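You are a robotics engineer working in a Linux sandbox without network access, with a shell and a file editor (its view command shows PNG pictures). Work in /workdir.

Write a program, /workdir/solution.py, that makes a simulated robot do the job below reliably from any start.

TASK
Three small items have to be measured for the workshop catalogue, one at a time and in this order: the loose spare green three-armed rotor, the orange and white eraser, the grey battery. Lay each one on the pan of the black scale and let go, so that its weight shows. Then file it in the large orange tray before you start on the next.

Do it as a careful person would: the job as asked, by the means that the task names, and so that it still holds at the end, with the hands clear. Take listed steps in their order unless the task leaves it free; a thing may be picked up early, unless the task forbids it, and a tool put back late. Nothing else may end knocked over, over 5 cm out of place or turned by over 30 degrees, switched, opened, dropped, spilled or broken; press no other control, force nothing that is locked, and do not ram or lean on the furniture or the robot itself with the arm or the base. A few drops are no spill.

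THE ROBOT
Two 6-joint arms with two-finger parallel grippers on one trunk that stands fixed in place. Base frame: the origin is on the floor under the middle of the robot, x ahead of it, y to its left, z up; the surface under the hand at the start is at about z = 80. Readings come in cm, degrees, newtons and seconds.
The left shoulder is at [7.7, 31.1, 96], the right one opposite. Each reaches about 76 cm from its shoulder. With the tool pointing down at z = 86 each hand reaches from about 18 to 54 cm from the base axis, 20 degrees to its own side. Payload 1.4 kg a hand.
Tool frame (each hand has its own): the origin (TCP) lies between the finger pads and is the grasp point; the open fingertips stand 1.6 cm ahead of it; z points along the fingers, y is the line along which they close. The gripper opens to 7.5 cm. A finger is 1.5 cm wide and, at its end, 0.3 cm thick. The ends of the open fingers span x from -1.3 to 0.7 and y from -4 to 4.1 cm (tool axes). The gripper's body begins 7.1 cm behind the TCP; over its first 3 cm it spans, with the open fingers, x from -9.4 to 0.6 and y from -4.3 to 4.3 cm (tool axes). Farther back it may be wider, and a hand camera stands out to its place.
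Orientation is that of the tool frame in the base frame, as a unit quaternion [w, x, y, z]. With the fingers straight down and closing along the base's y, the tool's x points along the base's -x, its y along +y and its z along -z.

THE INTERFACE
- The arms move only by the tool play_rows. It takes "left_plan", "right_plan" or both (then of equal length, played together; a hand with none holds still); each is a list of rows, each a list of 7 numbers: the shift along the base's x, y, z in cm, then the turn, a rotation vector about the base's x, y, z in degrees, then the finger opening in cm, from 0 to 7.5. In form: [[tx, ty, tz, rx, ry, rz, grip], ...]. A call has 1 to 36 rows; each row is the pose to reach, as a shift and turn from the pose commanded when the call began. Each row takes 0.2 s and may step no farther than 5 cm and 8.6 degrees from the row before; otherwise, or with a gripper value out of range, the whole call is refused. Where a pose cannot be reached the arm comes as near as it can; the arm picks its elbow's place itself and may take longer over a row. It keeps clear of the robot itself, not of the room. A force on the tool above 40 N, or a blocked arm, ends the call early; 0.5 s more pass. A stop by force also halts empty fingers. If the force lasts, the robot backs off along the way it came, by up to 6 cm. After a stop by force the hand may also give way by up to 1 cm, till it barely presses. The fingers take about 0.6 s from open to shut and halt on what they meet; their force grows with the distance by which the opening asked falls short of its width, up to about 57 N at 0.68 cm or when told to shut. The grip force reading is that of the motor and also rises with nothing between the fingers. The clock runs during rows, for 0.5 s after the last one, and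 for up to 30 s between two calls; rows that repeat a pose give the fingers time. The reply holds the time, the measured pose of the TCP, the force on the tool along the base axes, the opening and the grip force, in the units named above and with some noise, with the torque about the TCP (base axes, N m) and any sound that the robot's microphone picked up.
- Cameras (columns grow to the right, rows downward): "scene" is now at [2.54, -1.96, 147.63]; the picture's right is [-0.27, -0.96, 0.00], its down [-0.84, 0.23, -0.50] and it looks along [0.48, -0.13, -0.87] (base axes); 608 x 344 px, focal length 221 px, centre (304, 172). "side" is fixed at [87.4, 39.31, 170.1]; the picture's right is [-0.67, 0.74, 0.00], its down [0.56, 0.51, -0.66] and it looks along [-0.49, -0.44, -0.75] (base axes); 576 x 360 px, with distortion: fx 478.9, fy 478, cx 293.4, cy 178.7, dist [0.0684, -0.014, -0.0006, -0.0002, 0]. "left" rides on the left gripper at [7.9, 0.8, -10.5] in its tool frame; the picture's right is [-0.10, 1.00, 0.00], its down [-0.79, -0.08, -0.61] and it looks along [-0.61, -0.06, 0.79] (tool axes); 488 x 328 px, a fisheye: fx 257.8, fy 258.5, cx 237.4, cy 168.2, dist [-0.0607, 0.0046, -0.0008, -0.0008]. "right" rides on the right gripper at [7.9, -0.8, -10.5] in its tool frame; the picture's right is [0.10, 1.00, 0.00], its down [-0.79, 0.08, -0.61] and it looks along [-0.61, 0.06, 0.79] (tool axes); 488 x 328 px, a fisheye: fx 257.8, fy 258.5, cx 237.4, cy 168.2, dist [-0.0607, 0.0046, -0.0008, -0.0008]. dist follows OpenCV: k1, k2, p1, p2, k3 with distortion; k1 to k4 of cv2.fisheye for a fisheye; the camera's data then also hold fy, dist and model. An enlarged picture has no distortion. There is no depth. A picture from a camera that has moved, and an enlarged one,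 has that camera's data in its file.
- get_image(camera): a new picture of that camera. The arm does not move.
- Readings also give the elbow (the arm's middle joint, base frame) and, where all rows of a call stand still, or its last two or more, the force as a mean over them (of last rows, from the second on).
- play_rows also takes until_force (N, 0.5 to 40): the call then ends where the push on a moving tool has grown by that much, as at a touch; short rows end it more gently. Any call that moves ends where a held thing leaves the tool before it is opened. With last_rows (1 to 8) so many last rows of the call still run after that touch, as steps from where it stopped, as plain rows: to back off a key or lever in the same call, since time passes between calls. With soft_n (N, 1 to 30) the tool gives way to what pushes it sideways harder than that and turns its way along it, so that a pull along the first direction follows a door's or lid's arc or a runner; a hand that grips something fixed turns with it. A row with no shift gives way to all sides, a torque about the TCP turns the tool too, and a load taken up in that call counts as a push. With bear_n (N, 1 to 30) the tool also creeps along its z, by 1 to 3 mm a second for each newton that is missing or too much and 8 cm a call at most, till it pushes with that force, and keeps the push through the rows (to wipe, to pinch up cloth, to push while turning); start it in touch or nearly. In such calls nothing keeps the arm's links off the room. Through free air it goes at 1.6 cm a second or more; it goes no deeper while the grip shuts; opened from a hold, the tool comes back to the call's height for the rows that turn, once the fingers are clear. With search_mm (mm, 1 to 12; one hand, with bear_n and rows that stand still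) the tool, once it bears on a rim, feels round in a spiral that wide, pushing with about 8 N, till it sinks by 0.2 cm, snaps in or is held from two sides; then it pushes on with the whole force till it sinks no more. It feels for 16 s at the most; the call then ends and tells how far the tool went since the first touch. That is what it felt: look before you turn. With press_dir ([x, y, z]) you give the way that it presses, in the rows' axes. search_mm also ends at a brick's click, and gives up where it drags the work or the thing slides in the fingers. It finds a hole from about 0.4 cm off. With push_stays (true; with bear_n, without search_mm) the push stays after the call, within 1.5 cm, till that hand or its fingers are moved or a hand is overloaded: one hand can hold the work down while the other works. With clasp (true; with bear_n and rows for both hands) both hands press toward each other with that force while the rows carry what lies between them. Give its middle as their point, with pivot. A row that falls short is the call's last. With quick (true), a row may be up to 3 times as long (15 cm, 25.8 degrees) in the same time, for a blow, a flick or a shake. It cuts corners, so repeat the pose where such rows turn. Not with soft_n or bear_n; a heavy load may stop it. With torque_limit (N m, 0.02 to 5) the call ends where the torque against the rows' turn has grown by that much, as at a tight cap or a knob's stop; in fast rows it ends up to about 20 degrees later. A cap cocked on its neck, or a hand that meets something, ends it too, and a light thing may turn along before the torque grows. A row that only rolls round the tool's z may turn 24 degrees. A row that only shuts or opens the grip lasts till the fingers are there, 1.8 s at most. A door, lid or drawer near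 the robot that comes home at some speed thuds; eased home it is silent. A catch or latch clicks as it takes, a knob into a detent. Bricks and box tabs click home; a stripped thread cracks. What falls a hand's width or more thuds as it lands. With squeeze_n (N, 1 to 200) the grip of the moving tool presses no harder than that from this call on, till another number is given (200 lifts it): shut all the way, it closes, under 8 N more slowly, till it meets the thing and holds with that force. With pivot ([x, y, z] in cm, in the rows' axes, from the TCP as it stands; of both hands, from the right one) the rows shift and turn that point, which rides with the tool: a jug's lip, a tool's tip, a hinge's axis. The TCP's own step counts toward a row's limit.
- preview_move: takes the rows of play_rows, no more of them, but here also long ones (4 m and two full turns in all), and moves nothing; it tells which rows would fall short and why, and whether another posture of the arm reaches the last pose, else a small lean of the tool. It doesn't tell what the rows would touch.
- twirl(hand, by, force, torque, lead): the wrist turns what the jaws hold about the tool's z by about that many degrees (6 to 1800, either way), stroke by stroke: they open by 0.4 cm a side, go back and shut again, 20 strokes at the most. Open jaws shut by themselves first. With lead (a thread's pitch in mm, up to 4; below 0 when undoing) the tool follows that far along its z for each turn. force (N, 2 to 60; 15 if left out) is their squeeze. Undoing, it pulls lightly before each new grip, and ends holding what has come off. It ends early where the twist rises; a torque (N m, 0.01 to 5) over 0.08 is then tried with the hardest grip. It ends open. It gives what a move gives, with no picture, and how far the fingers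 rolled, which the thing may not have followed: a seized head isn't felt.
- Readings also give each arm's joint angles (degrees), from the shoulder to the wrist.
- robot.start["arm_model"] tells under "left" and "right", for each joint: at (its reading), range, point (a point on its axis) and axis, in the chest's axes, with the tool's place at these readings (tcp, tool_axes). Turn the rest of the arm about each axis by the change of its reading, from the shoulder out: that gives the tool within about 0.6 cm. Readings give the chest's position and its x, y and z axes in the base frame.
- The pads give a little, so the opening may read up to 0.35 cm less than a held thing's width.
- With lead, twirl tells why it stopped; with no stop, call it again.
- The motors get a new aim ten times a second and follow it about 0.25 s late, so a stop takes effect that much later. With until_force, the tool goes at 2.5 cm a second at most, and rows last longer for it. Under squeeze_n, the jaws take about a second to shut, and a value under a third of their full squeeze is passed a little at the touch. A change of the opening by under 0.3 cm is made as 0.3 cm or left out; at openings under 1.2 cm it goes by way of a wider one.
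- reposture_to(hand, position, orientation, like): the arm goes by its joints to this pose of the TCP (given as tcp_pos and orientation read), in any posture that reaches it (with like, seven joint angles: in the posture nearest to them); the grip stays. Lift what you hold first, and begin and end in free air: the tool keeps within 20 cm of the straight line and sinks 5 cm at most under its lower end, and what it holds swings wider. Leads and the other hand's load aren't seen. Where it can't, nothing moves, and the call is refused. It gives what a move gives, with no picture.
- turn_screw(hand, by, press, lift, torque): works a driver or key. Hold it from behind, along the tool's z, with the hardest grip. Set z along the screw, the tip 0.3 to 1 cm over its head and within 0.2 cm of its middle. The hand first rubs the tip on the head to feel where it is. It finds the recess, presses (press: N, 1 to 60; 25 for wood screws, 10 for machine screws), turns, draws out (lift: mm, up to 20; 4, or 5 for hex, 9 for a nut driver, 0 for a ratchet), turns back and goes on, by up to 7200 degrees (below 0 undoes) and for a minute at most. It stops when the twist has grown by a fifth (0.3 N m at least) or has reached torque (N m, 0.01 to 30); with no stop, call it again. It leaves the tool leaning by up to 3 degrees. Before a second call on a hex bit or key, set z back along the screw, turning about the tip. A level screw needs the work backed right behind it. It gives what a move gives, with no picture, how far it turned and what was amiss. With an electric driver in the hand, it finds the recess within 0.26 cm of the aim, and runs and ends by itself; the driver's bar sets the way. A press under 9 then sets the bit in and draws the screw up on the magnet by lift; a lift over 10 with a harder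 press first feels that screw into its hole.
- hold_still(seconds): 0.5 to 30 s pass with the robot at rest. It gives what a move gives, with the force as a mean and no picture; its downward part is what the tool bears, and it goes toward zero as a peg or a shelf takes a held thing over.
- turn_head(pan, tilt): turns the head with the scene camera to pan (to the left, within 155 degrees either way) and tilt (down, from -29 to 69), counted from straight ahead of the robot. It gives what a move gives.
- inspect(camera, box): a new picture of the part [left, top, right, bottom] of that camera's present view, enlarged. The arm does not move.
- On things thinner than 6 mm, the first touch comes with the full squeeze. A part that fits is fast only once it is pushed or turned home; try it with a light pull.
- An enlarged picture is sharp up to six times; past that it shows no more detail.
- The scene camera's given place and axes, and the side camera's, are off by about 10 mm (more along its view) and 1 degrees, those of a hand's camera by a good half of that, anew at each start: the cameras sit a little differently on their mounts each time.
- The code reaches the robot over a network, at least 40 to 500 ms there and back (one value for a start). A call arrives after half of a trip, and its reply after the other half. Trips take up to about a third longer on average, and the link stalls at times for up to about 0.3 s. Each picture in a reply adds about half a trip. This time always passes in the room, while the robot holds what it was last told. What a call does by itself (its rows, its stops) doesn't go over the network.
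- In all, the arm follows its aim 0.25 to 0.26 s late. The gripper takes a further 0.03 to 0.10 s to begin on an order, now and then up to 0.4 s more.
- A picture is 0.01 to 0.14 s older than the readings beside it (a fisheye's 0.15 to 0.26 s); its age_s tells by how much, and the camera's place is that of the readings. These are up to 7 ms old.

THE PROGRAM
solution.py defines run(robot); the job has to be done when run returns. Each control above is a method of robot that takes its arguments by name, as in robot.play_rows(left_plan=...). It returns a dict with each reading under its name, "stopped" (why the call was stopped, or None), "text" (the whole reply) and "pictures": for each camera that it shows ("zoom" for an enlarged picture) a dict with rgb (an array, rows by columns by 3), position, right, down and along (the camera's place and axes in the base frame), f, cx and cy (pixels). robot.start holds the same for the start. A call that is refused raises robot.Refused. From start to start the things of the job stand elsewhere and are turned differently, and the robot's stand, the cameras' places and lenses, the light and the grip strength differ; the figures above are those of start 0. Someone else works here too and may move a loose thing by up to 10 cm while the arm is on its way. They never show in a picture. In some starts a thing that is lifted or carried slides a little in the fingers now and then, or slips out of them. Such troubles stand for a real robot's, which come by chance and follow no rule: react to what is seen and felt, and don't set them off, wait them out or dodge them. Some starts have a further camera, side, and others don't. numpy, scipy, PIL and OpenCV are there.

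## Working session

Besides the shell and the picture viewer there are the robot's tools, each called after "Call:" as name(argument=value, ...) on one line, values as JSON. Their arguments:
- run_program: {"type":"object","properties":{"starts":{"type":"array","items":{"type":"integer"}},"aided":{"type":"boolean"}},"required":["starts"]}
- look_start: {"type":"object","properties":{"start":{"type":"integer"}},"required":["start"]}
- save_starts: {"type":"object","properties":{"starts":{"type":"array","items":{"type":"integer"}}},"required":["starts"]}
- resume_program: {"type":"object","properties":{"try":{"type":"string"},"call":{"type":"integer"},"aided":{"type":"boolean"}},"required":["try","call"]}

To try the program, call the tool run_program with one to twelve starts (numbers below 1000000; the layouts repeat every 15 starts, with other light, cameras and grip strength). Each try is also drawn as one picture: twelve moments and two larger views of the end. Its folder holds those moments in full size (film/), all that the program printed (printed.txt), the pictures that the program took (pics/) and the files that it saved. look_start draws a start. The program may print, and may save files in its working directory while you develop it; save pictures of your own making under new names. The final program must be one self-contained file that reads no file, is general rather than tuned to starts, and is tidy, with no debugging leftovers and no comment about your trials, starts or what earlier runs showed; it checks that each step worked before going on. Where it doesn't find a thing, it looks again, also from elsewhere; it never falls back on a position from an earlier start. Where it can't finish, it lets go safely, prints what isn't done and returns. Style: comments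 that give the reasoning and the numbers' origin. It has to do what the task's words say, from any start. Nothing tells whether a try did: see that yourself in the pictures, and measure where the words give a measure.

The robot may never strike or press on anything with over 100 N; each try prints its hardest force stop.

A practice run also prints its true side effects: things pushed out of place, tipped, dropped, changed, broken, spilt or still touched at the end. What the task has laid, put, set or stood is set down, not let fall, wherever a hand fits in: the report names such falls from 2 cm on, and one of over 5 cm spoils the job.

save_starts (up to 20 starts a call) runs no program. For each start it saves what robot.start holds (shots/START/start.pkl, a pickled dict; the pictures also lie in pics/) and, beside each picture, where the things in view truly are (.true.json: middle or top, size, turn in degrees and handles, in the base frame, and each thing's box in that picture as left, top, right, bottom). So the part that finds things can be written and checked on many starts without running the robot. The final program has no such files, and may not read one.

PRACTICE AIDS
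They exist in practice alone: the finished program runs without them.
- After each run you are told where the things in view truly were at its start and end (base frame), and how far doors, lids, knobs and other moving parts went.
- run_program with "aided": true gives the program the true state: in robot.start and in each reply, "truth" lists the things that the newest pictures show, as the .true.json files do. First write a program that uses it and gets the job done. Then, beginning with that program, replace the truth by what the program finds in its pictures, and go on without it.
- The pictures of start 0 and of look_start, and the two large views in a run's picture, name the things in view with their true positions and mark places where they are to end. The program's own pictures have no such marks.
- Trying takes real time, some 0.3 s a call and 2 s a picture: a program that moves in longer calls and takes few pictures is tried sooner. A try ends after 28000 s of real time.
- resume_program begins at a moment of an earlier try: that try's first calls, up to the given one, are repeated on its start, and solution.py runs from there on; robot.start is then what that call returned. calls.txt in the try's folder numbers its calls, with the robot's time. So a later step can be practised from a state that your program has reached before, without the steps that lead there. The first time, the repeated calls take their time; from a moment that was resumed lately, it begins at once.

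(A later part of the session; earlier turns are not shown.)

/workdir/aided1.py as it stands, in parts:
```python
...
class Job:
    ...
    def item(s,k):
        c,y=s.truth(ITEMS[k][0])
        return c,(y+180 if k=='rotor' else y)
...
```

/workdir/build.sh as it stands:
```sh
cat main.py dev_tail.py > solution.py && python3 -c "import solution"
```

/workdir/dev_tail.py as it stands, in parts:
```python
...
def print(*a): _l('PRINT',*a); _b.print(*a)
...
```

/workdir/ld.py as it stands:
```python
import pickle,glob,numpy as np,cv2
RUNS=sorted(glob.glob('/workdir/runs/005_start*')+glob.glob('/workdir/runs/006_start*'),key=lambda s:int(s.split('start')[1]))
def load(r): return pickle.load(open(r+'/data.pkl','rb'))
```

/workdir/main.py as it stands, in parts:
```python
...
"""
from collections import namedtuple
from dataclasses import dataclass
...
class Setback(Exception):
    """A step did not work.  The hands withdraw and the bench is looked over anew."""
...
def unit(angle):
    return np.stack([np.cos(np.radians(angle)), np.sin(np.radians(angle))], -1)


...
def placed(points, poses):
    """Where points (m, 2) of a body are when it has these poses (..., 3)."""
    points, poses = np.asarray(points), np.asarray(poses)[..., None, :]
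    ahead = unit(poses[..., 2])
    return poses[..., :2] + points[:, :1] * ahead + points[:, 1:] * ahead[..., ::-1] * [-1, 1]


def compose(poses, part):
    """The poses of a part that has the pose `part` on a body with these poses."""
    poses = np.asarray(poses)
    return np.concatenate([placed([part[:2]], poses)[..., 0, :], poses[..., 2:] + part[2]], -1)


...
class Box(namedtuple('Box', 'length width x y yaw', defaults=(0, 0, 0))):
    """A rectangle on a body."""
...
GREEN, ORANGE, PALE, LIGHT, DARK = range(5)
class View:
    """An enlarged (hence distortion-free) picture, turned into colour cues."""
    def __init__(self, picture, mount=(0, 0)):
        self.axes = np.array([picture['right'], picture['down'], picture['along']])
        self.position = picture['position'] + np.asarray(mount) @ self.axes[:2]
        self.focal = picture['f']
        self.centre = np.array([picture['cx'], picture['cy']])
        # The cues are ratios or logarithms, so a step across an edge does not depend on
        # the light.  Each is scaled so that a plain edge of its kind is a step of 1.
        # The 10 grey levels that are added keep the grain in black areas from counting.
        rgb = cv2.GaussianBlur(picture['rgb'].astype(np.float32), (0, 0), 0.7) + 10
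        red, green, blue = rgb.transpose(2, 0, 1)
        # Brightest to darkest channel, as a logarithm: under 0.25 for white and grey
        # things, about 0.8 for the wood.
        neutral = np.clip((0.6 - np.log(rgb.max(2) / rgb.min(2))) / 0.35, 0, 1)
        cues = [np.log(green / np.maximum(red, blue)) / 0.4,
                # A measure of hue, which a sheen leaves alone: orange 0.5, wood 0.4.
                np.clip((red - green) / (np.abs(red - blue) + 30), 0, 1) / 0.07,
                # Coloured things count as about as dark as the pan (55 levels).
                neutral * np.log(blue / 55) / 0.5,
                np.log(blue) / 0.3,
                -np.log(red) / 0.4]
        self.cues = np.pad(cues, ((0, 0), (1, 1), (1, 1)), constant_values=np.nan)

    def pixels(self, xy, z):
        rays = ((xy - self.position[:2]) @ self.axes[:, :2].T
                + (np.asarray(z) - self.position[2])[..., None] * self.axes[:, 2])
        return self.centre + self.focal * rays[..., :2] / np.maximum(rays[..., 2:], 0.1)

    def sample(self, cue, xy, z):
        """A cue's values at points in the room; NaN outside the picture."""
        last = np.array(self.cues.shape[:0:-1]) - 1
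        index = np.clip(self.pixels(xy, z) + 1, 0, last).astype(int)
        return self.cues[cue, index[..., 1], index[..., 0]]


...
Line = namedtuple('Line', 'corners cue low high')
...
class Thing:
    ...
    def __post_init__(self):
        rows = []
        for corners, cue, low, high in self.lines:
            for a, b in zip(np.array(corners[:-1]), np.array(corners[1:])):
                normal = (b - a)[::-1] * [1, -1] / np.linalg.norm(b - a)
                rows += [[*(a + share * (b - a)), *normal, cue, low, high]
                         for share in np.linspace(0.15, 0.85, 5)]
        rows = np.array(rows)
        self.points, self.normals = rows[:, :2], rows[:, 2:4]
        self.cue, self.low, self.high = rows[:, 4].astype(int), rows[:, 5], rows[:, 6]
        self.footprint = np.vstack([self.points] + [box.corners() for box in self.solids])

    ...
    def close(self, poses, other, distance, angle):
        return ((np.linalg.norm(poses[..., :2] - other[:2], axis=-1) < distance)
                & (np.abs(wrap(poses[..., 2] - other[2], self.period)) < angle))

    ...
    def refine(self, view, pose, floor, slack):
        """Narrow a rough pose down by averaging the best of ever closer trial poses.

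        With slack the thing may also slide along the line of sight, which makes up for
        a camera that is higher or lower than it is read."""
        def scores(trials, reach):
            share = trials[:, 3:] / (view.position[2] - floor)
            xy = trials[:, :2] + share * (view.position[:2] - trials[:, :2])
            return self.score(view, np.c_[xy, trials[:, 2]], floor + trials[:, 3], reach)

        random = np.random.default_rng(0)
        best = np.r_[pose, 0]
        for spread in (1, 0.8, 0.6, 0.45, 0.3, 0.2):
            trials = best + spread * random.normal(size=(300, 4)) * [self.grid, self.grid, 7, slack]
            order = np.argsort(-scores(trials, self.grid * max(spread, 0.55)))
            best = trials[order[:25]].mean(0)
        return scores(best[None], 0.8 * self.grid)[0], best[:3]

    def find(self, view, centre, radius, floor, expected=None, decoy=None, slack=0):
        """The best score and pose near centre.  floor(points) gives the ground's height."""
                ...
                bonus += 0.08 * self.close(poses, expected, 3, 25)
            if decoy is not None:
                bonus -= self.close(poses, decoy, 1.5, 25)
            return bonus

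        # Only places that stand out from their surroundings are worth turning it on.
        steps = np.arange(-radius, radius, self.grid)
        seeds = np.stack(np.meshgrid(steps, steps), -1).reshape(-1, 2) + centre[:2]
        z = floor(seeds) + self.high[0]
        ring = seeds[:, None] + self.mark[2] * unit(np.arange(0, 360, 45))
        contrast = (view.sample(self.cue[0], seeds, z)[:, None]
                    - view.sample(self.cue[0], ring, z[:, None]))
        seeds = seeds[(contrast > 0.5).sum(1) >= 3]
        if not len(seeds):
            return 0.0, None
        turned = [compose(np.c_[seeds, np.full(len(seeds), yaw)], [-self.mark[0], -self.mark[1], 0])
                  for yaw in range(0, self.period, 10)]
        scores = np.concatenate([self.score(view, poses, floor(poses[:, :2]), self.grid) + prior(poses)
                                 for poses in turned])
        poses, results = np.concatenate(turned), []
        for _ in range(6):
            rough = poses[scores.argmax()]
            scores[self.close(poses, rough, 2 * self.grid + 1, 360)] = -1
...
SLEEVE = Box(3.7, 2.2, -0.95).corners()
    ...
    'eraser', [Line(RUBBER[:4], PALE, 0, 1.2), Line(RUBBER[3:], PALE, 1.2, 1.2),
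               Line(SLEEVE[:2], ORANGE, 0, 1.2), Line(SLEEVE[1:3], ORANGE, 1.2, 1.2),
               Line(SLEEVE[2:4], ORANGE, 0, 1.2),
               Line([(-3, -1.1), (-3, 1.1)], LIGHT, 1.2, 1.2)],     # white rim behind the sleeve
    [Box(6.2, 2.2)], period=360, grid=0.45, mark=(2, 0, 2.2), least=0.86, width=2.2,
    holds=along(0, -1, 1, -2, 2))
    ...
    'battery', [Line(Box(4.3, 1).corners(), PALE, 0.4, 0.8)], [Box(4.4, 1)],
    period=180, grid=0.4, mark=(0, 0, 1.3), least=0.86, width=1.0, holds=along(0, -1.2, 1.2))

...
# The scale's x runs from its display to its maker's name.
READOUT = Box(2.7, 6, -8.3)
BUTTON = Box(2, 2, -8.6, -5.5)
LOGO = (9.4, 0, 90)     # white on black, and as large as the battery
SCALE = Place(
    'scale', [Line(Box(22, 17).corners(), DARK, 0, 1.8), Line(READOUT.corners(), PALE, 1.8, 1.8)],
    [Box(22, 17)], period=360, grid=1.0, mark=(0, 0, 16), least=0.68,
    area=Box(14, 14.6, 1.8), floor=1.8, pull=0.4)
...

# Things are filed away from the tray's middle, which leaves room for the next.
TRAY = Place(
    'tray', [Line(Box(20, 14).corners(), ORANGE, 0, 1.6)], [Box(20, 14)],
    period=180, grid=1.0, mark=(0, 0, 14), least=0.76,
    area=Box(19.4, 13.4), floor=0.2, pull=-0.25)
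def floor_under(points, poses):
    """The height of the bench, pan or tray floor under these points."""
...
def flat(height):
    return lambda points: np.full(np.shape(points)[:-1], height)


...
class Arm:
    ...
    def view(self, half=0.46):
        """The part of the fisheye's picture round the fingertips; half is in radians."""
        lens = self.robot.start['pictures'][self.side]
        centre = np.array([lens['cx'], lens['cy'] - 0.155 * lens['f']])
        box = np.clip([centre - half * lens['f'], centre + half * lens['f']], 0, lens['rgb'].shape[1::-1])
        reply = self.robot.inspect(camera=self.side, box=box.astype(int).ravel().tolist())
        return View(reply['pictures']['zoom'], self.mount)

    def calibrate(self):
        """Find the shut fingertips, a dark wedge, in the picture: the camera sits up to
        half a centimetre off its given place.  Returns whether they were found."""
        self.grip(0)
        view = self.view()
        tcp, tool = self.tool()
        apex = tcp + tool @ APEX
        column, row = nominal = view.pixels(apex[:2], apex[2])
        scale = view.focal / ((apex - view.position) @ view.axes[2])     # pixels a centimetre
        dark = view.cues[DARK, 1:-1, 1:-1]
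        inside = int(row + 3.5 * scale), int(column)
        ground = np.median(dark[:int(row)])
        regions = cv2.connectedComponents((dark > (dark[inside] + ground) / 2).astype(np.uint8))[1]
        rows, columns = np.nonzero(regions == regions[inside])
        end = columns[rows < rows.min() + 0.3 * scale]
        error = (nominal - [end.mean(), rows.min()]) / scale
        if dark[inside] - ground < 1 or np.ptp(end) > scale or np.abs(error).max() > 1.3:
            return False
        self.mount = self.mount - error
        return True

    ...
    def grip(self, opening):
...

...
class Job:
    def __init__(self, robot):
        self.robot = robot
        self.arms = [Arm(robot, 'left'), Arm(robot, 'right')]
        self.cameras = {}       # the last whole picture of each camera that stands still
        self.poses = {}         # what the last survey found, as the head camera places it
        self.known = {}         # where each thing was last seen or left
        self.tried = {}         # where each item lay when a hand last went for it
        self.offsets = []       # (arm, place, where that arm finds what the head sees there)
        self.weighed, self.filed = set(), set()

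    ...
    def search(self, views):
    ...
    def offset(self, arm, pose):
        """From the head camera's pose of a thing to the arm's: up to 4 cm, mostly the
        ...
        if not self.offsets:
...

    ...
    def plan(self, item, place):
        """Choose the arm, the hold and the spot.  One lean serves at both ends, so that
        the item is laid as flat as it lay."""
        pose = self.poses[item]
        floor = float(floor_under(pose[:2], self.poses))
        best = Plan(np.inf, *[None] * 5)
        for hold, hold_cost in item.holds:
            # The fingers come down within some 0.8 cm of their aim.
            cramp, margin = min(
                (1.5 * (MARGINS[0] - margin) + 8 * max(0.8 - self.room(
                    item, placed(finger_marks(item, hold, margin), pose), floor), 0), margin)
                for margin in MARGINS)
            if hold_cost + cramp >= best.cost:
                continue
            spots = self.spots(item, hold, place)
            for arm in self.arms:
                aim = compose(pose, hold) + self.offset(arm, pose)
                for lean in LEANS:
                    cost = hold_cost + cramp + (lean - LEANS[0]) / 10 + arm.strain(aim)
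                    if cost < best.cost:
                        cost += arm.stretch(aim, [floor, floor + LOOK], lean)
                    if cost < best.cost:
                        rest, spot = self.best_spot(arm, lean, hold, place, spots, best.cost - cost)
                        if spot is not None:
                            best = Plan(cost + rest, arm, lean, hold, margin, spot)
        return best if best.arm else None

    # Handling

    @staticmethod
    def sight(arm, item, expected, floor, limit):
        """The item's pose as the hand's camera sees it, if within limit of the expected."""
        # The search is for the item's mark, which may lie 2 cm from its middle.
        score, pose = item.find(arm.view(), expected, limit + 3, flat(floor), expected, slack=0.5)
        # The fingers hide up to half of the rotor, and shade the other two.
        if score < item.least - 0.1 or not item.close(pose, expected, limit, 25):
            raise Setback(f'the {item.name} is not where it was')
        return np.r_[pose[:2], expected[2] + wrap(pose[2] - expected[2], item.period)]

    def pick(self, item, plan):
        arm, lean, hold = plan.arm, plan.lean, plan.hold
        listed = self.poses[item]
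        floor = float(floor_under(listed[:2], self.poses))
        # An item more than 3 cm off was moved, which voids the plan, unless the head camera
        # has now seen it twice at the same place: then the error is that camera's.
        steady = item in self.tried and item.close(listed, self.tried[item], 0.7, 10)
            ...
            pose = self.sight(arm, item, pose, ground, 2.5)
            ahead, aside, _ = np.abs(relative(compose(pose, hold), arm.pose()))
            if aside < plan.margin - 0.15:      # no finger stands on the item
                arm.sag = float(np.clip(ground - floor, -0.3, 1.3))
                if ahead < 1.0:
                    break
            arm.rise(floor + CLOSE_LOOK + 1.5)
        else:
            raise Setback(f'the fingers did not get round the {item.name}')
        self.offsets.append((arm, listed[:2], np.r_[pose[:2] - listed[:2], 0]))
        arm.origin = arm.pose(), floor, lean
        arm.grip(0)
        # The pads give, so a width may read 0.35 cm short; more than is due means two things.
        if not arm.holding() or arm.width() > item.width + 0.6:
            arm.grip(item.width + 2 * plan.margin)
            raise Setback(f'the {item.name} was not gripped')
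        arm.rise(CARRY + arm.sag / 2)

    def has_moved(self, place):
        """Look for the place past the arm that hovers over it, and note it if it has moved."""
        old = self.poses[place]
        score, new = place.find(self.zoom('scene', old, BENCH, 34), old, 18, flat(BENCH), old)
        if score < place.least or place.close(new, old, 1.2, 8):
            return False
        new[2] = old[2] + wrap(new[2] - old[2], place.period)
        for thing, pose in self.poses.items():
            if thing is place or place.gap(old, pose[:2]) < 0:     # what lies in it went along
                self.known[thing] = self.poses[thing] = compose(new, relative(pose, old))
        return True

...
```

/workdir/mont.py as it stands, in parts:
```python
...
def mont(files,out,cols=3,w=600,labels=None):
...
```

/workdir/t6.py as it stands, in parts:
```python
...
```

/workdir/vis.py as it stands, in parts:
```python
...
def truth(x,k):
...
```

```bash
cd /workdir && python3 - <<'E'
s=open('main.py').read()
s=s.replace("""        cues = [np.log(green / np.maximum(red, blue)) / 0.4,
                # A measure of hue, which a sheen leaves alone: orange 0.5, wood 0.4.
                np.clip((red - green) / (np.abs(red - blue) + 30), 0, 1) / 0.07,
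                # Coloured things count as about as dark as the pan (55 levels).
                neutral * np.log(blue / 55) / 0.5,
""","""        # A measure of hue, which a sheen leaves alone: 0.5 for orange, 0.38 for the wood.
        hue = np.clip((red - green) / (np.abs(red - blue) + 30), 0, 1)
        cues = [np.log(green / np.maximum(red, blue)) / 0.4,
                (1 - neutral) * (hue - 0.38) / 0.07,        # grey counts as the wood does
                neutral * np.log(blue / 55) / 0.5,          # colours count as the pan does
""")
s=s.replace("""               Line(SLEEVE[:2], ORANGE, 0, 1.2), Line(SLEEVE[1:3], ORANGE, 1.2, 1.2),
               Line(SLEEVE[2:4], ORANGE, 0, 1.2),
""","""               Line(SLEEVE[:2], ORANGE, 0, 1.2), Line(SLEEVE[2:4], ORANGE, 0, 1.2),
""")
s=s.replace("""                normal = (b - a)[::-1] * [1, -1] / np.linalg.norm(b - a)
                rows += [[*(a + share * (b - a)), *normal, cue, low, high]
                         for share in np.linspace(0.15, 0.85, 5)]""","""                length = np.linalg.norm(b - a)
                normal = (b - a)[::-1] * [1, -1] / length
                # Corners are rounded, so the samples keep away from them.
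                rows += [[*(a + share * (b - a)), *normal, cue, low, high]
                         for share in np.linspace(0.15, 0.85, max(5, int(length / 2)))]""")
s=s.replace("""        for spread in (1, 0.8, 0.6, 0.45, 0.3, 0.2):
            trials = best + spread * random.normal(size=(300, 4)) * [self.grid, self.grid, 7, slack]
            order = np.argsort(-scores(trials, self.grid * max(spread, 0.55)))""","""        for spread in (1, 0.8, 0.6, 0.45, 0.35, 0.25):
            trials = best + spread * random.normal(size=(300, 4)) * [self.grid, self.grid, 7, slack]
            # Edges are blurred over about 0.2 cm, so samples go no nearer to them than that.
            order = np.argsort(-scores(trials, max(self.grid * spread, 0.22)))""")
s=s.replace("READOUT = Box(2.7, 6, -8.3)","READOUT = Box(2.7, 6, -8.5)").replace("LOGO = (9.4, 0, 90)","LOGO = (8.8, 0, 90)")
open('main.py','w').write(s)
E
cat > t9.py <<'E'
from ld import *; import main as M; from vis import truth
from collections import defaultdict
np.set_printoptions(precision=2,suppress=True,linewidth=160)
TH={t.name:t for t in M.ITEMS+(M.SCALE,M.TRAY)}
S=defaultdict(list)
for r in RUNS:
    d=load(r)
    if not d: continue
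    views=[(M.View(x['pic']),np.array([42,y])) for x,y in zip(d[1:4],(25,-5,-35))]
    seen=M.Job.search(type('J',(),dict(known={}))(),views)
    for k,t in TH.items():
        T,z=truth(d[1],k); fl=(lambda p:M.floor_under(p,seen)) if t in M.ITEMS else M.flat(80)
        dec=M.compose(seen[M.SCALE],M.LOGO) if k=='battery' else None
        S[k+' true'].append(max(t.find(v,m,30,fl,None,dec)[0] for v,m in views))
        if t not in seen or not t.close(seen[t],T,4,8): print('MISS',r,k,seen.get(t),T); continue
        # best false: blank out the thing
        best=0
        for v,m in views:
            c=v.cues.copy(); p=v.pixels(M.placed(t.footprint*1.15,seen[t]),np.array(80.7)).astype(int)+1
            mask=cv2.fillConvexPoly(np.zeros(c.shape[1:],np.uint8),cv2.convexHull(p),1); mask=cv2.dilate(mask,np.ones((9,9)))>0
            v.cues[:,mask]=np.nan; best=max(best,t.find(v,m,30,fl,None,dec)[0]); v.cues=c
        S[k+' false'].append(best)
    for x in d:
        tag=x['tag'].split()
        if tag[0] in('hover','low','down','on','in'):
            k=tag[1] if len(tag[0])>2 else tag[2]; T,z=truth(x,k); z=min((80,80.2,81.8),key=lambda a:abs(a-z)); hand=len(tag[0])>2
            s,p=TH[k].find(M.View(x['pic']),T,6,M.flat(z+.4*hand),T if hand else T+[*(seen[M.SCALE]-truth(x,'scale')[0])[:2],0],slack=.5*hand)
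            S[k+' '+tag[0]].append(s)
            if p is None or not TH[k].close(p,T,4,12): print('off',r.split('_')[-1],x['tag'],s,p,T)
for k in sorted(S): print('%-14s'%k,np.sort(S[k])[:3],np.median(S[k]).round(2),np.sort(S[k])[-2:])
E
python3 t9.py; python3 t6.py | cut -c1-150
```

```text
off start2 in tray eraser 0.9763174581527709 [ 36.05 -44.17 220.49] [  37.5  -46.6 -154. ]
off start2 down battery right 1.0047931432724 [42.88 -8.48 83.12] [ 38.1  -9.4 177. ]
off start4 low eraser right 0.6249143242835998 [ 36.61   0.29 125.66] [ 33.7   7.1 138. ]
off start4 down eraser right 0.6078250169754028 [ 37.24   2.95 209.64] [ 33.7   7.1 138. ]
off start6 hover rotor left 1.1 [41.47 15.91 79.27] [45.5 15.2 78. ]
off start8 down battery right 1.0099925756454469 [44.97  1.15 86.82] [  39.5    0.3 -180. ]
off start9 in tray rotor 0.0 None [ 42.3   2.7 261. ]
battery down   [0.96 0.97 0.98] 1.07 [1.18 1.18]
battery false  [0.63 0.69 0.72] 0.77 [0.81 0.82]
battery hover  [1.15 1.15 1.18] 1.18 [1.18 1.18]
battery in     [1.18 1.18 1.18] 1.18 [1.18 1.18]
battery low    [1.06 1.07 1.13] 1.17 [1.18 1.18]
battery on     [1.18 1.18 1.18] 1.18 [1.18 1.18]
battery true   [0.99 1.   1.  ] 1.0 [1. 1.]
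eraser down    [0.61 1.03 1.03] 1.15 [1.18 1.18]
eraser false   [0.62 0.62 0.64] 0.66 [0.68 0.68]
eraser hover   [0.99 1.01 1.03] 1.17 [1.18 1.18]
eraser in      [0.96 0.97 0.98] 1.02 [1.05 1.05]
eraser low     [0.62 1.01 1.04] 1.17 [1.18 1.18]
eraser on      [1.14 1.15 1.16] 1.17 [1.18 1.18]
eraser true    [0.9  0.92 0.93] 0.97 [1. 1.]
rotor down     [0.75 0.75 0.76] 0.98 [1.18 1.18]
rotor false    [0.29 0.3  0.31] 0.33 [0.42 0.55]
rotor hover    [0.92 1.09 1.1 ] 1.18 [1.18 1.18]
rotor in       [0.   1.18 1.18] 1.18 [1.18 1.18]
rotor low      [0.78 0.81 0.82] 1.05 [1.18 1.18]
rotor on       [1.18 1.18 1.18] 1.18 [1.18 1.18]
rotor true     [1. 1. 1.] 1.0 [1. 1.]
scale false    [0.25 0.26 0.28] 0.29 [0.38 0.43]
scale true     [0.82 0.83 0.89] 0.97 [1. 1.]
tray false     [0.28 0.28 0.29] 0.3 [0.34 0.37]
tray true      [0.99 0.99 1.  ] 1.0 [1. 1.]
start0 logo [8.8  0.05] disp [-8.36 -0.05] 1.00 FTTT s 0.82/0.2 t 1.06/0.0 s 0.82/0.1 t 1.01/0.4 s 0.82/0.1 t 0.89/1.0
start1 logo [8.97 0.01] disp [-8.55 -0.01] 1.00 FTTT s 1.02/0.1 t 0.86/0.1 s 0.85/0.1 t 1.06/0.1 s 0.90/0.1 t 1.06/0.3
start2 logo [8.66 0.2 ] disp [-8.48 -0.03] 1.00 FTTT s 0.85/0.4 t 0.68/2.9 s 0.81/0.1 t 1.01/0.1 s 0.87/0.1 t 1.06/0.1
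start3 logo [ 8.6 -0. ] disp [-8.31  0.08] 1.00 FTTT s 0.80/0.6 t 1.11/0.0 t 1.09/0.0 s 0.83/0.2 t 0.98/0.1 s 0.86/0.2 t 0.98/0.2
start4 logo [8.95 0.06] disp [-8.67  0.06] 1.00 FTTT s 0.96/0.1 t 0.97/0.1 s 0.82/0.1 t 0.91/0.0 t 0.90/0.0 s 0.87/0.0 t 0.96/0.1
start5 logo [8.59 0.02] disp [-8.5   0.04] 1.00 FTTT s 1.04/0.1 t 0.90/0.0 s 0.95/0.0 t 1.03/0.0 s 1.08/0.0 t 1.11/0.1 t 1.07/0.0
start6 logo [8.99 0.07] disp [-8.4  -0.01] 1.00 FTTT s 0.82/0.1 s 0.81/0.1 t 0.76/0.1 s 0.83/0.2 t 0.90/0.0 s 0.90/0.2 t 0.89/0.5
start7 logo [8.96 0.03] disp [-8.46  0.05] 1.00 FTT s 0.81/0.1 t 0.74/0.0 s 0.81/0.0
start8 logo [8.34 0.1 ] disp [-8.64  0.02] 1.00 FTTT s 0.82/0.2 t 0.97/0.0 s 0.97/0.3 t 1.04/0.0 s 1.01/0.2 t 0.98/0.1
start9 logo [ 8.89 -0.02] disp [-8.46  0.03] 1.00 FTTT s 1.01/0.0 t 0.93/0.0 t 0.95/0.0 t 0.92/0.0 s 0.77/0.3 t 1.03/0.1 s 0.89/0.2 t 1.12/0.0
start11 logo [9.21 0.09] disp [-8.57  0.06] 1.00 FTTT s 0.83/0.1 t 0.87/0.5 s 0.98/0.2 t 1.00/0.5 s 1.12/0.2 t 1.06/0.3
```

```bash
cd /workdir && python3 - <<'E'
s=open('main.py').read()
s=s.replace("mark=(2, 0, 2.2), least=0.86","mark=(2, 0, 2.2), least=0.8").replace("mark=(0, 0, 1.3), least=0.86","mark=(0, 0, 1.3), least=0.88")
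s=s.replace("mark=(0, 0, 16), least=0.68","mark=(0, 0, 16), least=0.65").replace("mark=(0, 0, 14), least=0.76","mark=(0, 0, 14), least=0.7")
s=s.replace("if score < place.least or place.close","if score < place.least + 0.1 or place.close")
s=s.replace("""    @staticmethod
    def sight(arm, item, expected, floor, limit):
        \"\"\"The item's pose as the hand's camera sees it, if within limit of the expected.\"\"\"
        # The search is for the item's mark, which may lie 2 cm from its middle.
        score, pose = item.find(arm.view(), expected, limit + 3, flat(floor), expected, slack=0.5)
        # The fingers hide up to half of the rotor, and shade the other two.
        if score < item.least - 0.1 or not item.close(pose, expected, limit, 25):
            raise Setback(f'the {item.name} is not where it was')
""","""    def sight(self, arm, item, expected, floor, limit):
        \"\"\"The item's pose as the hand's camera sees it, if within limit of the expected.\"\"\"
        radius = limit + item.mark[0] + 1
        score, pose = item.find(arm.view(), expected, radius, flat(floor), expected, slack=0.5)
        # The fingers hide up to half of the rotor, and shade the other two.
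        if score < item.least - 0.08:
            raise Setback(f'the {item.name} is gone from under the hand')
        if not item.close(pose, expected, limit, 25):
            self.known[item] = pose - self.offset(arm, pose)
            raise Setback(f'the {item.name} is not where it was expected')
""")
open('main.py','w').write(s)
E
sh build.sh
```

```text
(no output)
```

Call:
run_program(starts=[0,9], aided=true)

```text
start 0: the program ran to its end; ended at 1059 s after 639 calls; force stops 0; side effects: none; picture: runs/007_start0/film.png
truly, at the start (base frame, cm): spare printed rotor without magnets middle [53.2, 11.9, 80.5], turned -97.0 degrees; bench scale pan top [47.3, -6.1, 81.8], turned -90.0 degrees; orange block tray top [49.5, -35.0, 80.2], turned -133.0 degrees; eraser middle [34.3, 11.1, 80.6], turned 98.0 degrees; grey battery middle [34.7, 18.5, 80.5], turned 41.0 degrees; bench scale tare button middle [36.9, -11.6, 81.9], slid to -0.0 (shut 0.0, open 0.2); bench scale middle [45.5, -6.1, 80.9], turned -90.0 degrees; orange block tray middle [49.5, -35.0, 80.8], turned -133.0 degrees; pencil middle [57.8, 49.5, 80.4], turned -85.0 degrees; yellow release key middle [68.6, -6.1, 83.8], slid to -0.0 (shut 0.0, open 0.5); blue ball middle [64.3, 4.4, 81.1], turned -90.0 degrees; green ball middle [63.8, 6.9, 81.1], turned -90.0 degrees; start tile middle [70.0, -7.0, 82.5], turned -90.0 degrees; medium rail middle [70.0, -16.0, 81.8], turned -90.0 degrees; wooden ball dish middle [65.5, 5.9, 81.1], turned -90.0 degrees; riser block middle [70.0, -7.0, 80.6], turned -150.0 degrees
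truly, at the end (base frame, cm): spare printed rotor without magnets middle [45.3, -35.2, 80.7], turned 137.0 degrees; bench scale pan top [47.3, -6.1, 81.8], turned -90.0 degrees; orange block tray top [49.5, -35.0, 80.2], turned -133.0 degrees; eraser middle [51.8, -30.1, 80.8], turned 3.0 degrees; grey battery middle [50.0, -35.7, 80.7], turned -13.0 degrees; orange block tray middle [49.5, -35.0, 80.8], turned -133.0 degrees; pencil middle [57.8, 49.5, 80.4], turned -85.0 degrees; bench scale tare button middle [36.9, -11.6, 81.9], slid to -0.0 (shut 0.0, open 0.2)
truly, parts that move: bench scale tare button slides from 0 (shut) to 2 (open) mm: -0 at the start, -0 to -0 on the way, -0 at the end; yellow release key slides from 0 (shut) to 5 (open) mm: -0 at the start, -0 to -0 on the way, -0 at the end; green lever turns from 0 (shut) to 360 (open) degrees: -0 at the start, -0 to -0 on the way, -0 at the end
Looking again: the rotor was not gripped.
Looking again: the rotor was not gripped.
Looking again: the rotor was not gripped.
Looking again: the rotor was not gripped.
Looking again: the rotor was not gripped.
Looking again: the rotor was not gripped.
Looking again: the rotor was not gripped.
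Looking again: the rotor was not gripped.
Looking again: the rotor was not gripped.
Looking again: the rotor is not where it was expected.
Looking again: the left arm stopped: stopped in row 3 (left hand): the held thing left the tool; the commanded pose is now the measured one.
All three items are weighed and filed.

start 9: the program ran to its end; ended at 397 s after 278 calls; force stops 0; side effects: none; picture: runs/007_start9/film.png
truly, at the start (base frame, cm): spare printed rotor without magnets middle [46.4, 23.9, 80.5], turned 131.0 degrees; bench scale pan top [42.3, 3.3, 81.8], turned -90.0 degrees; orange block tray top [46.5, -29.7, 80.2], turned 120.0 degrees; eraser middle [31.9, 22.1, 80.6], turned 140.0 degrees; grey battery middle [36.0, 31.7, 80.5], turned 152.0 degrees; bench scale tare button middle [31.9, -2.2, 81.9], slid to -0.0 (shut 0.0, open 0.2); bench scale middle [40.5, 3.3, 80.9], turned -90.0 degrees; orange battery middle [57.7, 30.6, 80.7], turned -86.0 degrees; orange block tray middle [46.5, -29.7, 80.8], turned 120.0 degrees; yellow battery tray middle [59.5, 28.3, 80.5], turned -84.0 degrees; green ball middle [58.8, 16.3, 81.1], turned -90.0 degrees; orange battery middle [60.8, 30.6, 80.7], turned -98.0 degrees; blue ball middle [59.3, 13.8, 81.1], turned -90.0 degrees; wooden ball dish middle [60.5, 15.3, 81.1], turned -90.0 degrees; silver ball middle [61.4, 16.7, 81.1], turned -90.0 degrees; pencil middle [52.8, 49.5, 80.4], turned -85.0 degrees
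truly, at the end (base frame, cm): spare printed rotor without magnets middle [47.3, -34.6, 80.7], turned 65.0 degrees; bench scale pan top [42.3, 3.3, 81.8], turned -90.0 degrees; orange block tray top [46.6, -29.1, 80.2], turned 120.0 degrees; eraser middle [44.8, -23.8, 80.8], turned -148.0 degrees; grey battery middle [47.0, -27.6, 80.7], turned -178.0 degrees; pencil middle [52.8, 49.5, 80.4], turned -85.0 degrees; orange block tray middle [46.6, -29.1, 80.8], turned 120.0 degrees; catch tile middle [65.0, -49.0, 88.6], turned -90.0 degrees; riser block middle [65.0, -49.0, 87.6], turned -30.0 degrees; riser block middle [65.0, -49.0, 86.6], turned -90.0 degrees; riser block middle [65.0, -49.0, 85.6], turned -90.0 degrees; riser block middle [65.0, -49.0, 84.6], turned -90.0 degrees; red release key middle [63.1, -62.1, 83.3], slid to -0.0 (shut 0.0, open 0.5); riser block middle [65.0, -49.0, 83.6], turned -30.0 degrees; orange battery middle [57.7, 30.6, 80.7], turned -86.0 degrees; riser block middle [65.0, -49.0, 82.6], turned -30.0 degrees
truly, parts that move: bench scale tare button slides from 0 (shut) to 2 (open) mm: -0 at the start, -0 to -0 on the way, -0 at the end; yellow release key slides from 0 (shut) to 5 (open) mm: -0 at the start, -0 to -0 on the way, -0 at the end; red release key slides from 0 (shut) to 5 (open) mm: -0 at the start, -0 to -0 on the way, -0 at the end; green lever turns from 0 (shut) to 360 (open) degrees: -0 at the start, -0 to -0 on the way, -0 at the end; test key slides from 0 (shut) to 3 (open) mm: -0 at the start, -0 to -0 on the way, -0 at the end
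All three items are weighed and filed.
```

```bash
cd /workdir; head -52 runs/007_start0/log.txt | cut -c1-190; grep -n "calib" runs/007_start9/log.txt
```

```text
  13.5    grip 0.0 -> 0.0 z 93.91
  13.5 calibrate left True [-0.11, -0.79] #0
  20.3    grip 0.0 -> 0.0 z 94.04
  20.3 calibrate right False [0.0, 0.0] #1
  23.4    grip 0.0 -> 0.0 z 93.83
  23.4 calibrate right True [-0.07, 0.22] #2
  27.4 search 6.6s call 18 {'scale': 0.96, 'tray': 0.55, 'rotor': 1.0, 'eraser': 0.91, 'battery': 1.0}
  27.4        rotor [51.53, 9.24, 82.83] vs known None true [53.2, 11.9, 80.5, -97.0, 0.0]
  27.4        eraser [32.77, 9.47, 95.96] vs known None true [34.3, 11.1, 80.6, 98.0, 0.0]
  27.4        battery [33.37, 16.78, 39.19] vs known None true [34.7, 18.5, 80.5, 41.0, 0.0]
  27.4 search 6.5s call 21 {'scale': 0.95, 'tray': 0.55, 'rotor': 1.0, 'eraser': 0.92, 'battery': 1.0}
  27.4        rotor [51.52, 9.24, 82.83] vs known None true [53.2, 11.9, 80.5, -97.0, 0.0]
  27.4        eraser [32.76, 9.46, 95.63] vs known None true [34.3, 11.1, 80.6, 98.0, 0.0]
  27.4        battery [33.37, 16.79, 39.21] vs known None true [34.7, 18.5, 80.5, 41.0, 0.0]
  27.4 search 6.3s call 24 {'scale': 0.98, 'tray': 0.38, 'rotor': 1.0, 'eraser': 0.9, 'battery': 1.0}
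  27.4        rotor [54.04, 9.88, 83.03] vs known None true [53.2, 11.9, 80.5, -97.0, 0.0]
  27.4        eraser [35.77, 9.98, 111.05] vs known None true [34.3, 11.1, 80.6, 98.0, 0.0]
  27.4        battery [35.67, 17.18, 40.27] vs known None true [34.7, 18.5, 80.5, 41.0, 0.0]
  58.0 search 3.6s call 29 {'scale': 0.89, 'tray': 0.3, 'rotor': 0.96, 'eraser': 1.0, 'battery': 1.0}
  58.0        rotor [52.15, 11.5, 84.77] vs known None true [53.2, 11.9, 80.5, -97.0, 0.0]
  58.0        eraser [32.74, 10.61, 98.85] vs known None true [34.3, 11.1, 80.6, 98.0, 0.0]
  58.0        battery [33.91, 18.53, 39.81] vs known None true [34.7, 18.5, 80.5, 41.0, 0.0]
  70.1 search 3.8s call 34 {'scale': 0.71, 'tray': 0.96, 'rotor': 0.87, 'eraser': 0.81, 'battery': 0.96}
  70.1        rotor [59.18, 15.55, 81.82] vs known None true [53.2, 11.9, 80.5, -97.0, 0.0]
  70.1        eraser [33.19, 9.07, 265.71] vs known None true [34.3, 11.1, 80.6, 98.0, 0.0]
  70.1        battery [57.69, -4.33, 91.77] vs known None true [34.7, 18.5, 80.5, 41.0, 0.0]
  70.1 PLAN 0.4s rotor scale cost 2.11 left lean 15 hold [-1.0, 1.73, 300.0] margin 1.4 spot [44.45, -6.7, 15.0] local [0.8, 1.0, 15.69]
  79.3    find rotor left #16 1.18 [50.96, 9.88, 84.57] d [-0.57, 0.64, 1.74]
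  84.5    find rotor left #17 0.97 [50.77, 10.02, 84.56] d [-0.19, 0.13, -0.01]
  95.0    landed [-0.15, 0.04, -0.12] z 0.32 elbow 71.1
  95.0    find rotor left #18 0.94 [50.4, 10.05, 86.4] d [-0.37, 0.03, 1.84]
  98.2    grip 0.0 -> 0.0 z 80.31
  99.7    grip 3.5 -> 3.49 z 80.31
  99.7 PRINT Looking again: the rotor was not gripped.
 106.4 search 6.1s call 60 {'scale': 1.14, 'tray': 0.67, 'rotor': 1.18, 'eraser': 1.1, 'battery': 1.18}
 106.4        rotor [51.52, 9.24, 82.87] vs known [-0.0, -0.0, 0.04] true [53.2, 11.9, 80.5, -97.0, 0.0]
 106.4        eraser [32.78, 9.45, 96.32] vs known [0.01, -0.01, 0.36] true [34.3, 11.1, 80.6, 98.0, 0.0]
 106.4        battery [33.37, 16.8, 39.3] vs known [0.01, 0.01, 0.1] true [34.7, 18.5, 80.5, 41.0, 0.0]
 106.4 search 6.6s call 63 {'scale': 1.13, 'tray': 0.62, 'rotor': 1.18, 'eraser': 1.1, 'battery': 1.18}
 106.4        rotor [51.52, 9.24, 82.76] vs known [-0.0, -0.0, -0.07] true [53.2, 11.9, 80.5, -97.0, 0.0]
 106.4        eraser [32.77, 9.46, 96.29] vs known [0.0, -0.01, 0.33] true [34.3, 11.1, 80.6, 98.0, 0.0]
 106.4        battery [33.35, 16.79, 39.8] vs known [-0.01, 0.01, 0.61] true [34.7, 18.5, 80.5, 41.0, 0.0]
 106.4 search 6.2s call 66 {'scale': 1.16, 'tray': 0.55, 'rotor': 1.18, 'eraser': 1.06, 'battery': 1.18}
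 106.4        rotor [54.04, 9.87, 83.14] vs known [2.52, 0.63, 0.31] true [53.2, 11.9, 80.5, -97.0, 0.0]
 106.4        eraser [35.7, 9.97, 109.81] vs known [2.93, 0.51, 13.85] true [34.3, 11.1, 80.6, 98.0, 0.0]
 106.4        battery [35.62, 17.16, 40.8] vs known [2.25, 0.38, 1.61] true [34.7, 18.5, 80.5, 41.0, 0.0]
 136.5 search 3.7s call 71 {'scale': 1.01, 'tray': 0.28, 'rotor': 1.12, 'eraser': 1.17, 'battery': 1.18}
 136.5        rotor [52.1, 11.56, 85.82] vs known [0.57, 2.32, 2.98] true [53.2, 11.9, 80.5, -97.0, 0.0]
 136.5        eraser [32.77, 10.66, 99.52] vs known [0.0, 1.19, 3.57] true [34.3, 11.1, 80.6, 98.0, 0.0]
 136.5        battery [33.9, 18.56, 40.14] vs known [0.53, 1.77, 0.95] true [34.7, 18.5, 80.5, 41.0, 0.0]
 148.5 search 3.8s call 76 {'scale': 0.84, 'tray': 1.06, 'rotor': 0.95, 'eraser': 0.93, 'battery': 0.99}
 148.5        rotor [59.18, 15.45, 81.94] vs known [7.65, 6.2, -0.89] true [53.2, 11.9, 80.5, -97.0, 0.0]
2:  13.7 calibrate left True [-0.35, -0.15] #0
4:  20.6 calibrate right False [0.0, 0.0] #1
6:  23.7 calibrate right True [-0.06, -0.52] #2
```

```bash
cd /workdir && cat > sh.py <<'E'
import sys,pickle,numpy as np,cv2,main as M
from mont import mont
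TH={t.name:t for t in M.ITEMS+(M.SCALE,M.TRAY,M.DISPLAY)}
def pic(x):
    im=x['pic']['rgb'][...,::-1].copy(); v=M.View(x['pic'],x.get('mount',(0,0)))
    for f in x['fits']:
        t=TH[f['name']]
        if f['pose'] is not None and f['score']>t.least-.25:
            for p in v.pixels(M.placed(t.points,f['pose']),f['floor']+t.high): cv2.circle(im,(int(p[0]*4-2),int(p[1]*4-2)),6,(255,0,255) if f['score']>t.least-.08 else (0,255,255),-1,cv2.LINE_AA,2)
    return im
if __name__=='__main__':
    ims=[];lab=[]
    for a in sys.argv[3:]:
        r,ix=a.split(':'); d=pickle.load(open('runs/%s/data.pkl'%r,'rb'))
        for i in ix.split(','):
            x=d[int(i)]; ims.append(pic(x)); lab.append('%s #%s %s'%(r.split('start')[-1],i,' '.join('%.2f'%f['score'] for f in x['fits'] if f['radius']<25)))
    mont(ims,'v/t.png',int(sys.argv[1]),int(sys.argv[2]),lab)
E
python3 sh.py 5 370 007_start0:0,1,5,6,7,11,12,13 007_start9:0,1
```

```text
(no output)
```

View /workdir/v/t.png

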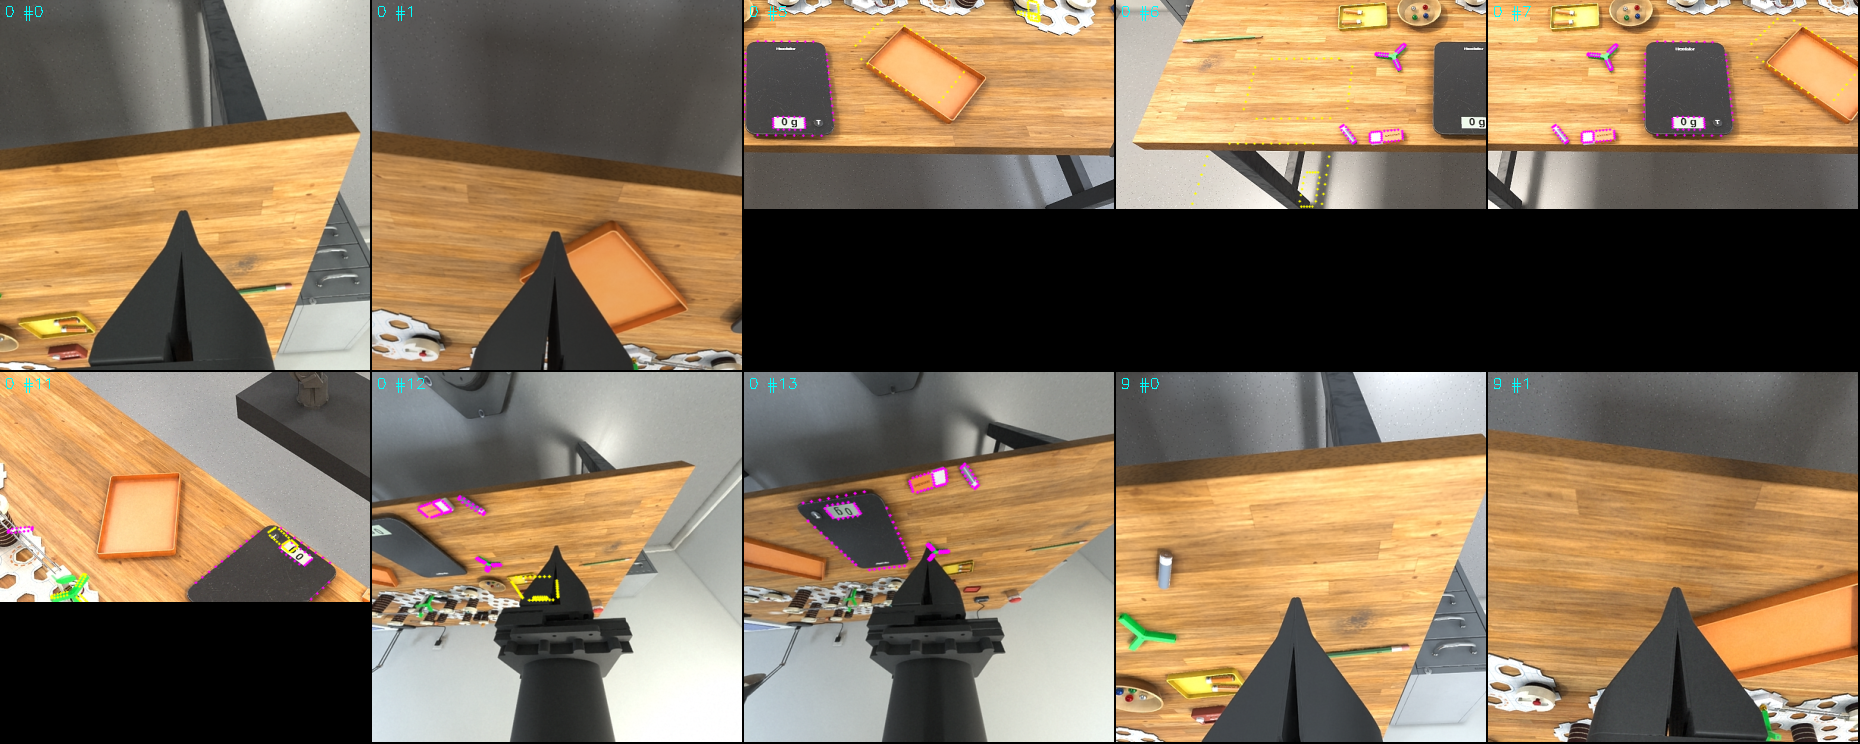

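```bash
cd /workdir && python3 sh.py 4 400 007_start0:16,17,18 && grep -n -B12 -A12 "held thing left" runs/007_start0/log.txt | cut -c1-200
```

```text
296- 901.0    landed [0.01, 0.05, 0.1] z 0.81 elbow 81.9
297- 902.5    grip 3.73 -> 3.74 z 80.96
298- 908.4 search 7.1s call 535 {'scale': 1.14, 'tray': 0.83, 'rotor': 1.18, 'eraser': 1.02, 'battery': 1.18}
299- 908.4        rotor [42.83, -36.07, 76.35] vs known [-0.11, 0.07, 0.49] true [45.3, -35.2, 80.7, 137.0, 0.0]
300- 908.4        eraser [49.85, -31.52, -0.53] vs known [0.2, 1.22, -0.53] true [51.8, -30.1, 80.8, 3.0, 0.0]
301- 908.4        battery [33.36, 16.8, 39.24] vs known [-0.02, -0.0, 0.1] true [34.7, 18.5, 80.5, 41.0, 0.0]
302- 908.4 PLAN 0.4s battery scale cost 2.8 left lean 22 hold [0.0, 0.0, 0.0] margin 1.4 spot [45.45, -7.72, 0.0] local [1.8, 0.0, 0.73]
303- 921.3    find battery left #169 1.18 [32.71, 16.81, 41.0] d [0.54, -0.64, 1.76]
304- 924.1    find battery left #170 1.18 [32.43, 16.49, 42.3] d [-0.28, -0.32, 1.3]
305- 934.5    landed [0.02, 0.12, 1.48] z 0.22 elbow 128.3
306- 934.5    find battery left #171 1.18 [31.95, 16.13, 42.39] d [-0.47, -0.36, 0.09]
307- 937.6    grip 0.0 -> 0.92 z 80.19
308: 938.6 PRINT Looking again: the left arm stopped: stopped in row 3 (left hand): the held thing left the tool; the commanded pose is now the measured one.
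309- 944.5 search 7.0s call 559 {'scale': 1.13, 'tray': 0.84, 'rotor': 1.18, 'eraser': 1.02, 'battery': 1.18}
310- 944.5        rotor [42.82, -36.08, 76.36] vs known [-0.01, -0.01, 0.01] true [45.3, -35.2, 80.7, 137.0, 0.0]
311- 944.5        eraser [49.85, -31.49, -1.08] vs known [-0.0, 0.02, -0.55] true [51.8, -30.1, 80.8, 3.0, 0.0]
312- 944.5        battery [32.86, 17.53, 34.45] vs known [-0.5, 0.73, -4.79] true [34.2, 19.2, 80.5, 35.0, 68.0]
313- 944.5 PLAN 0.4s battery scale cost 2.76 left lean 22 hold [0.0, 0.0, 0.0] margin 1.4 spot [45.45, -7.72, 0.0] local [1.8, 0.0, 0.73]
314- 957.1    find battery left #175 1.18 [32.16, 17.54, 34.93] d [0.71, 0.68, 0.48]
315- 959.9    find battery left #176 1.18 [31.92, 17.53, 35.49] d [-0.24, -0.01, 0.56]
316- 970.2    landed [0.02, -0.01, 0.11] z 0.07 elbow 132.8
317- 970.2    find battery left #177 1.18 [31.46, 17.28, 36.4] d [-0.46, -0.25, 0.91]
318- 973.4    grip 0.0 -> 0.92 z 80.05
319- 976.2    picked offset [-1.39, -0.25, 0.0] sag 0.07 tip [31.53, 17.74, 84.33] true [33.8, 19.4, 84.7, 33.0, 63.0]
320- 983.7    find scale scene #178 0.87 [43.72, -7.67, -0.25] d [0.07, 0.03, 0.48]
```

View /workdir/v/t.png

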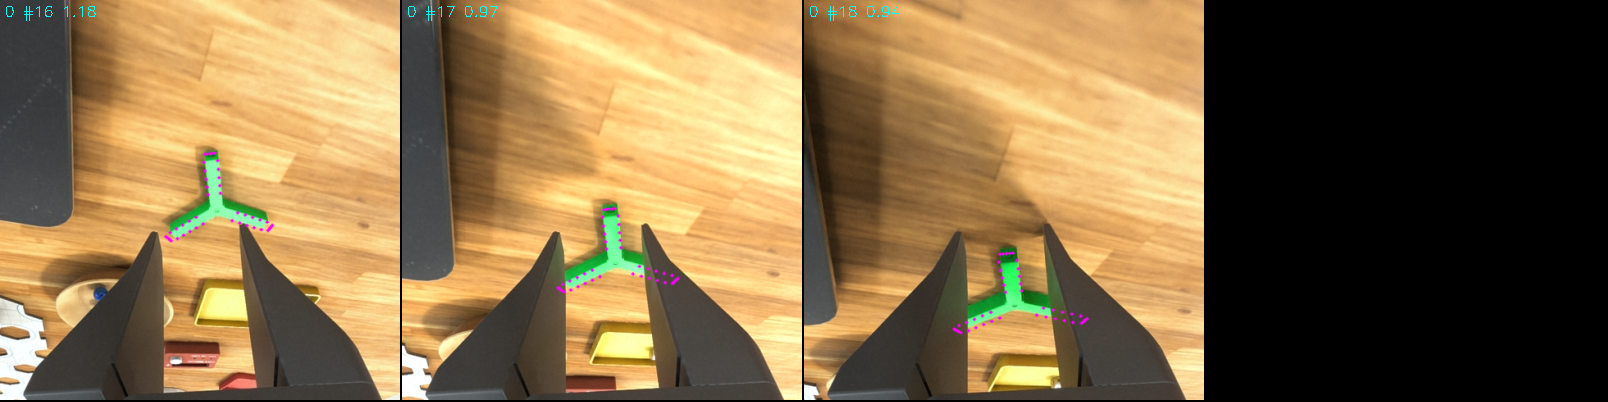

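```bash
cd /workdir && python3 - <<'E'
s=open('main.py').read()
s=s.replace("self.mount = self.mount - error","self.mount = self.mount + error")
s=s.replace("""        ground = np.median(dark[:int(row)])
""","""        ground = np.median(dark[int(row - 2 * scale):int(row)])
""")
s=s.replace("""        z = floor(seeds) + self.high[0]
        ring = seeds[:, None] + self.mark[2] * unit(np.arange(0, 360, 45))
        contrast = (view.sample(self.cue[0], seeds, z)[:, None]
                    - view.sample(self.cue[0], ring, z[:, None]))
        seeds = seeds[(contrast > 0.5).sum(1) >= 3]
        if not len(seeds):
""","""        z = floor(seeds) + self.high[0]
        middle = view.sample(self.cue[0], seeds, z)
        ring = seeds[:, None] + self.mark[2] * unit(np.arange(0, 360, 45))
        contrast = middle[:, None] - view.sample(self.cue[0], ring, z[:, None])
        seeds = seeds[(contrast > 0.5).sum(1) >= 3 if self.mark[2] else np.isfinite(middle)]
        if not len(seeds):
""")
s=s.replace("""# Things are filed away from the tray's middle, which leaves room for the next.
""","""# A sheen can wash the colour out of the tray's floor, so it is sought by its walls alone.
# Things are filed away from its middle, which leaves room for the next.
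""").replace("mark=(0, 0, 14), least=0.7","mark=(0, 0, 0), least=0.7")
s=s.replace("""from collections import namedtuple""","""from collections import Counter, namedtuple""")
s=s.replace("""        self.offsets = [] ""","""        self.misses = Counter()     # failed grasps, by item and hold
        self.offsets = [] """)
s=s.replace("""        for hold, hold_cost in item.holds:
""","""        for hold, hold_cost in item.holds:
            hold_cost += self.misses[item, hold]
""")
s=s.replace("""        else:
            raise Setback(f'the fingers did not""","""        else:
            self.misses[item, hold] += 1
            raise Setback(f'the fingers did not""")
s=s.replace("""            arm.grip(item.width + 2 * plan.margin)
            raise""","""            arm.grip(item.width + 2 * plan.margin)
            self.misses[item, hold] += 1
            raise""")
open('main.py','w').write(s)
E
sh build.sh; python3 - <<'E'
import pickle,numpy as np,main as M,time
d=pickle.load(open('runs/007_start0/data.pkl','rb'))
for i in (3,4,5,9,10,11):
    t=time.time(); print(i,d[i]['cam'],M.TRAY.find(M.View(d[i]['pic']),np.array([40,(27,-5,-36)[i%3]]),30,M.flat(80)),time.time()-t)
E
```

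```text
3 scene (np.float64(0.4391874670982361), array([43.25118747, 28.50600661, 91.05130114])) 0.6704654693603516
4 scene (np.float64(0.7058823704719543), array([ 47.19206483, -36.62547547,  46.73581658])) 0.6172101497650146
5 scene (np.float64(1.0), array([ 47.42184452, -36.31340974,  46.31737684])) 0.5861616134643555
9 side (np.float64(0.4353753328323364), array([46.42539447, 11.53702157, 88.35835328])) 0.5099465847015381
10 side (np.float64(0.8018108606338501), array([ 50.28226121, -35.75485752,  46.09391852])) 0.6052281856536865
11 side (np.float64(0.8409198522567749), array([ 50.30066451, -35.79591185,  46.33618277])) 0.6141552925109863
```

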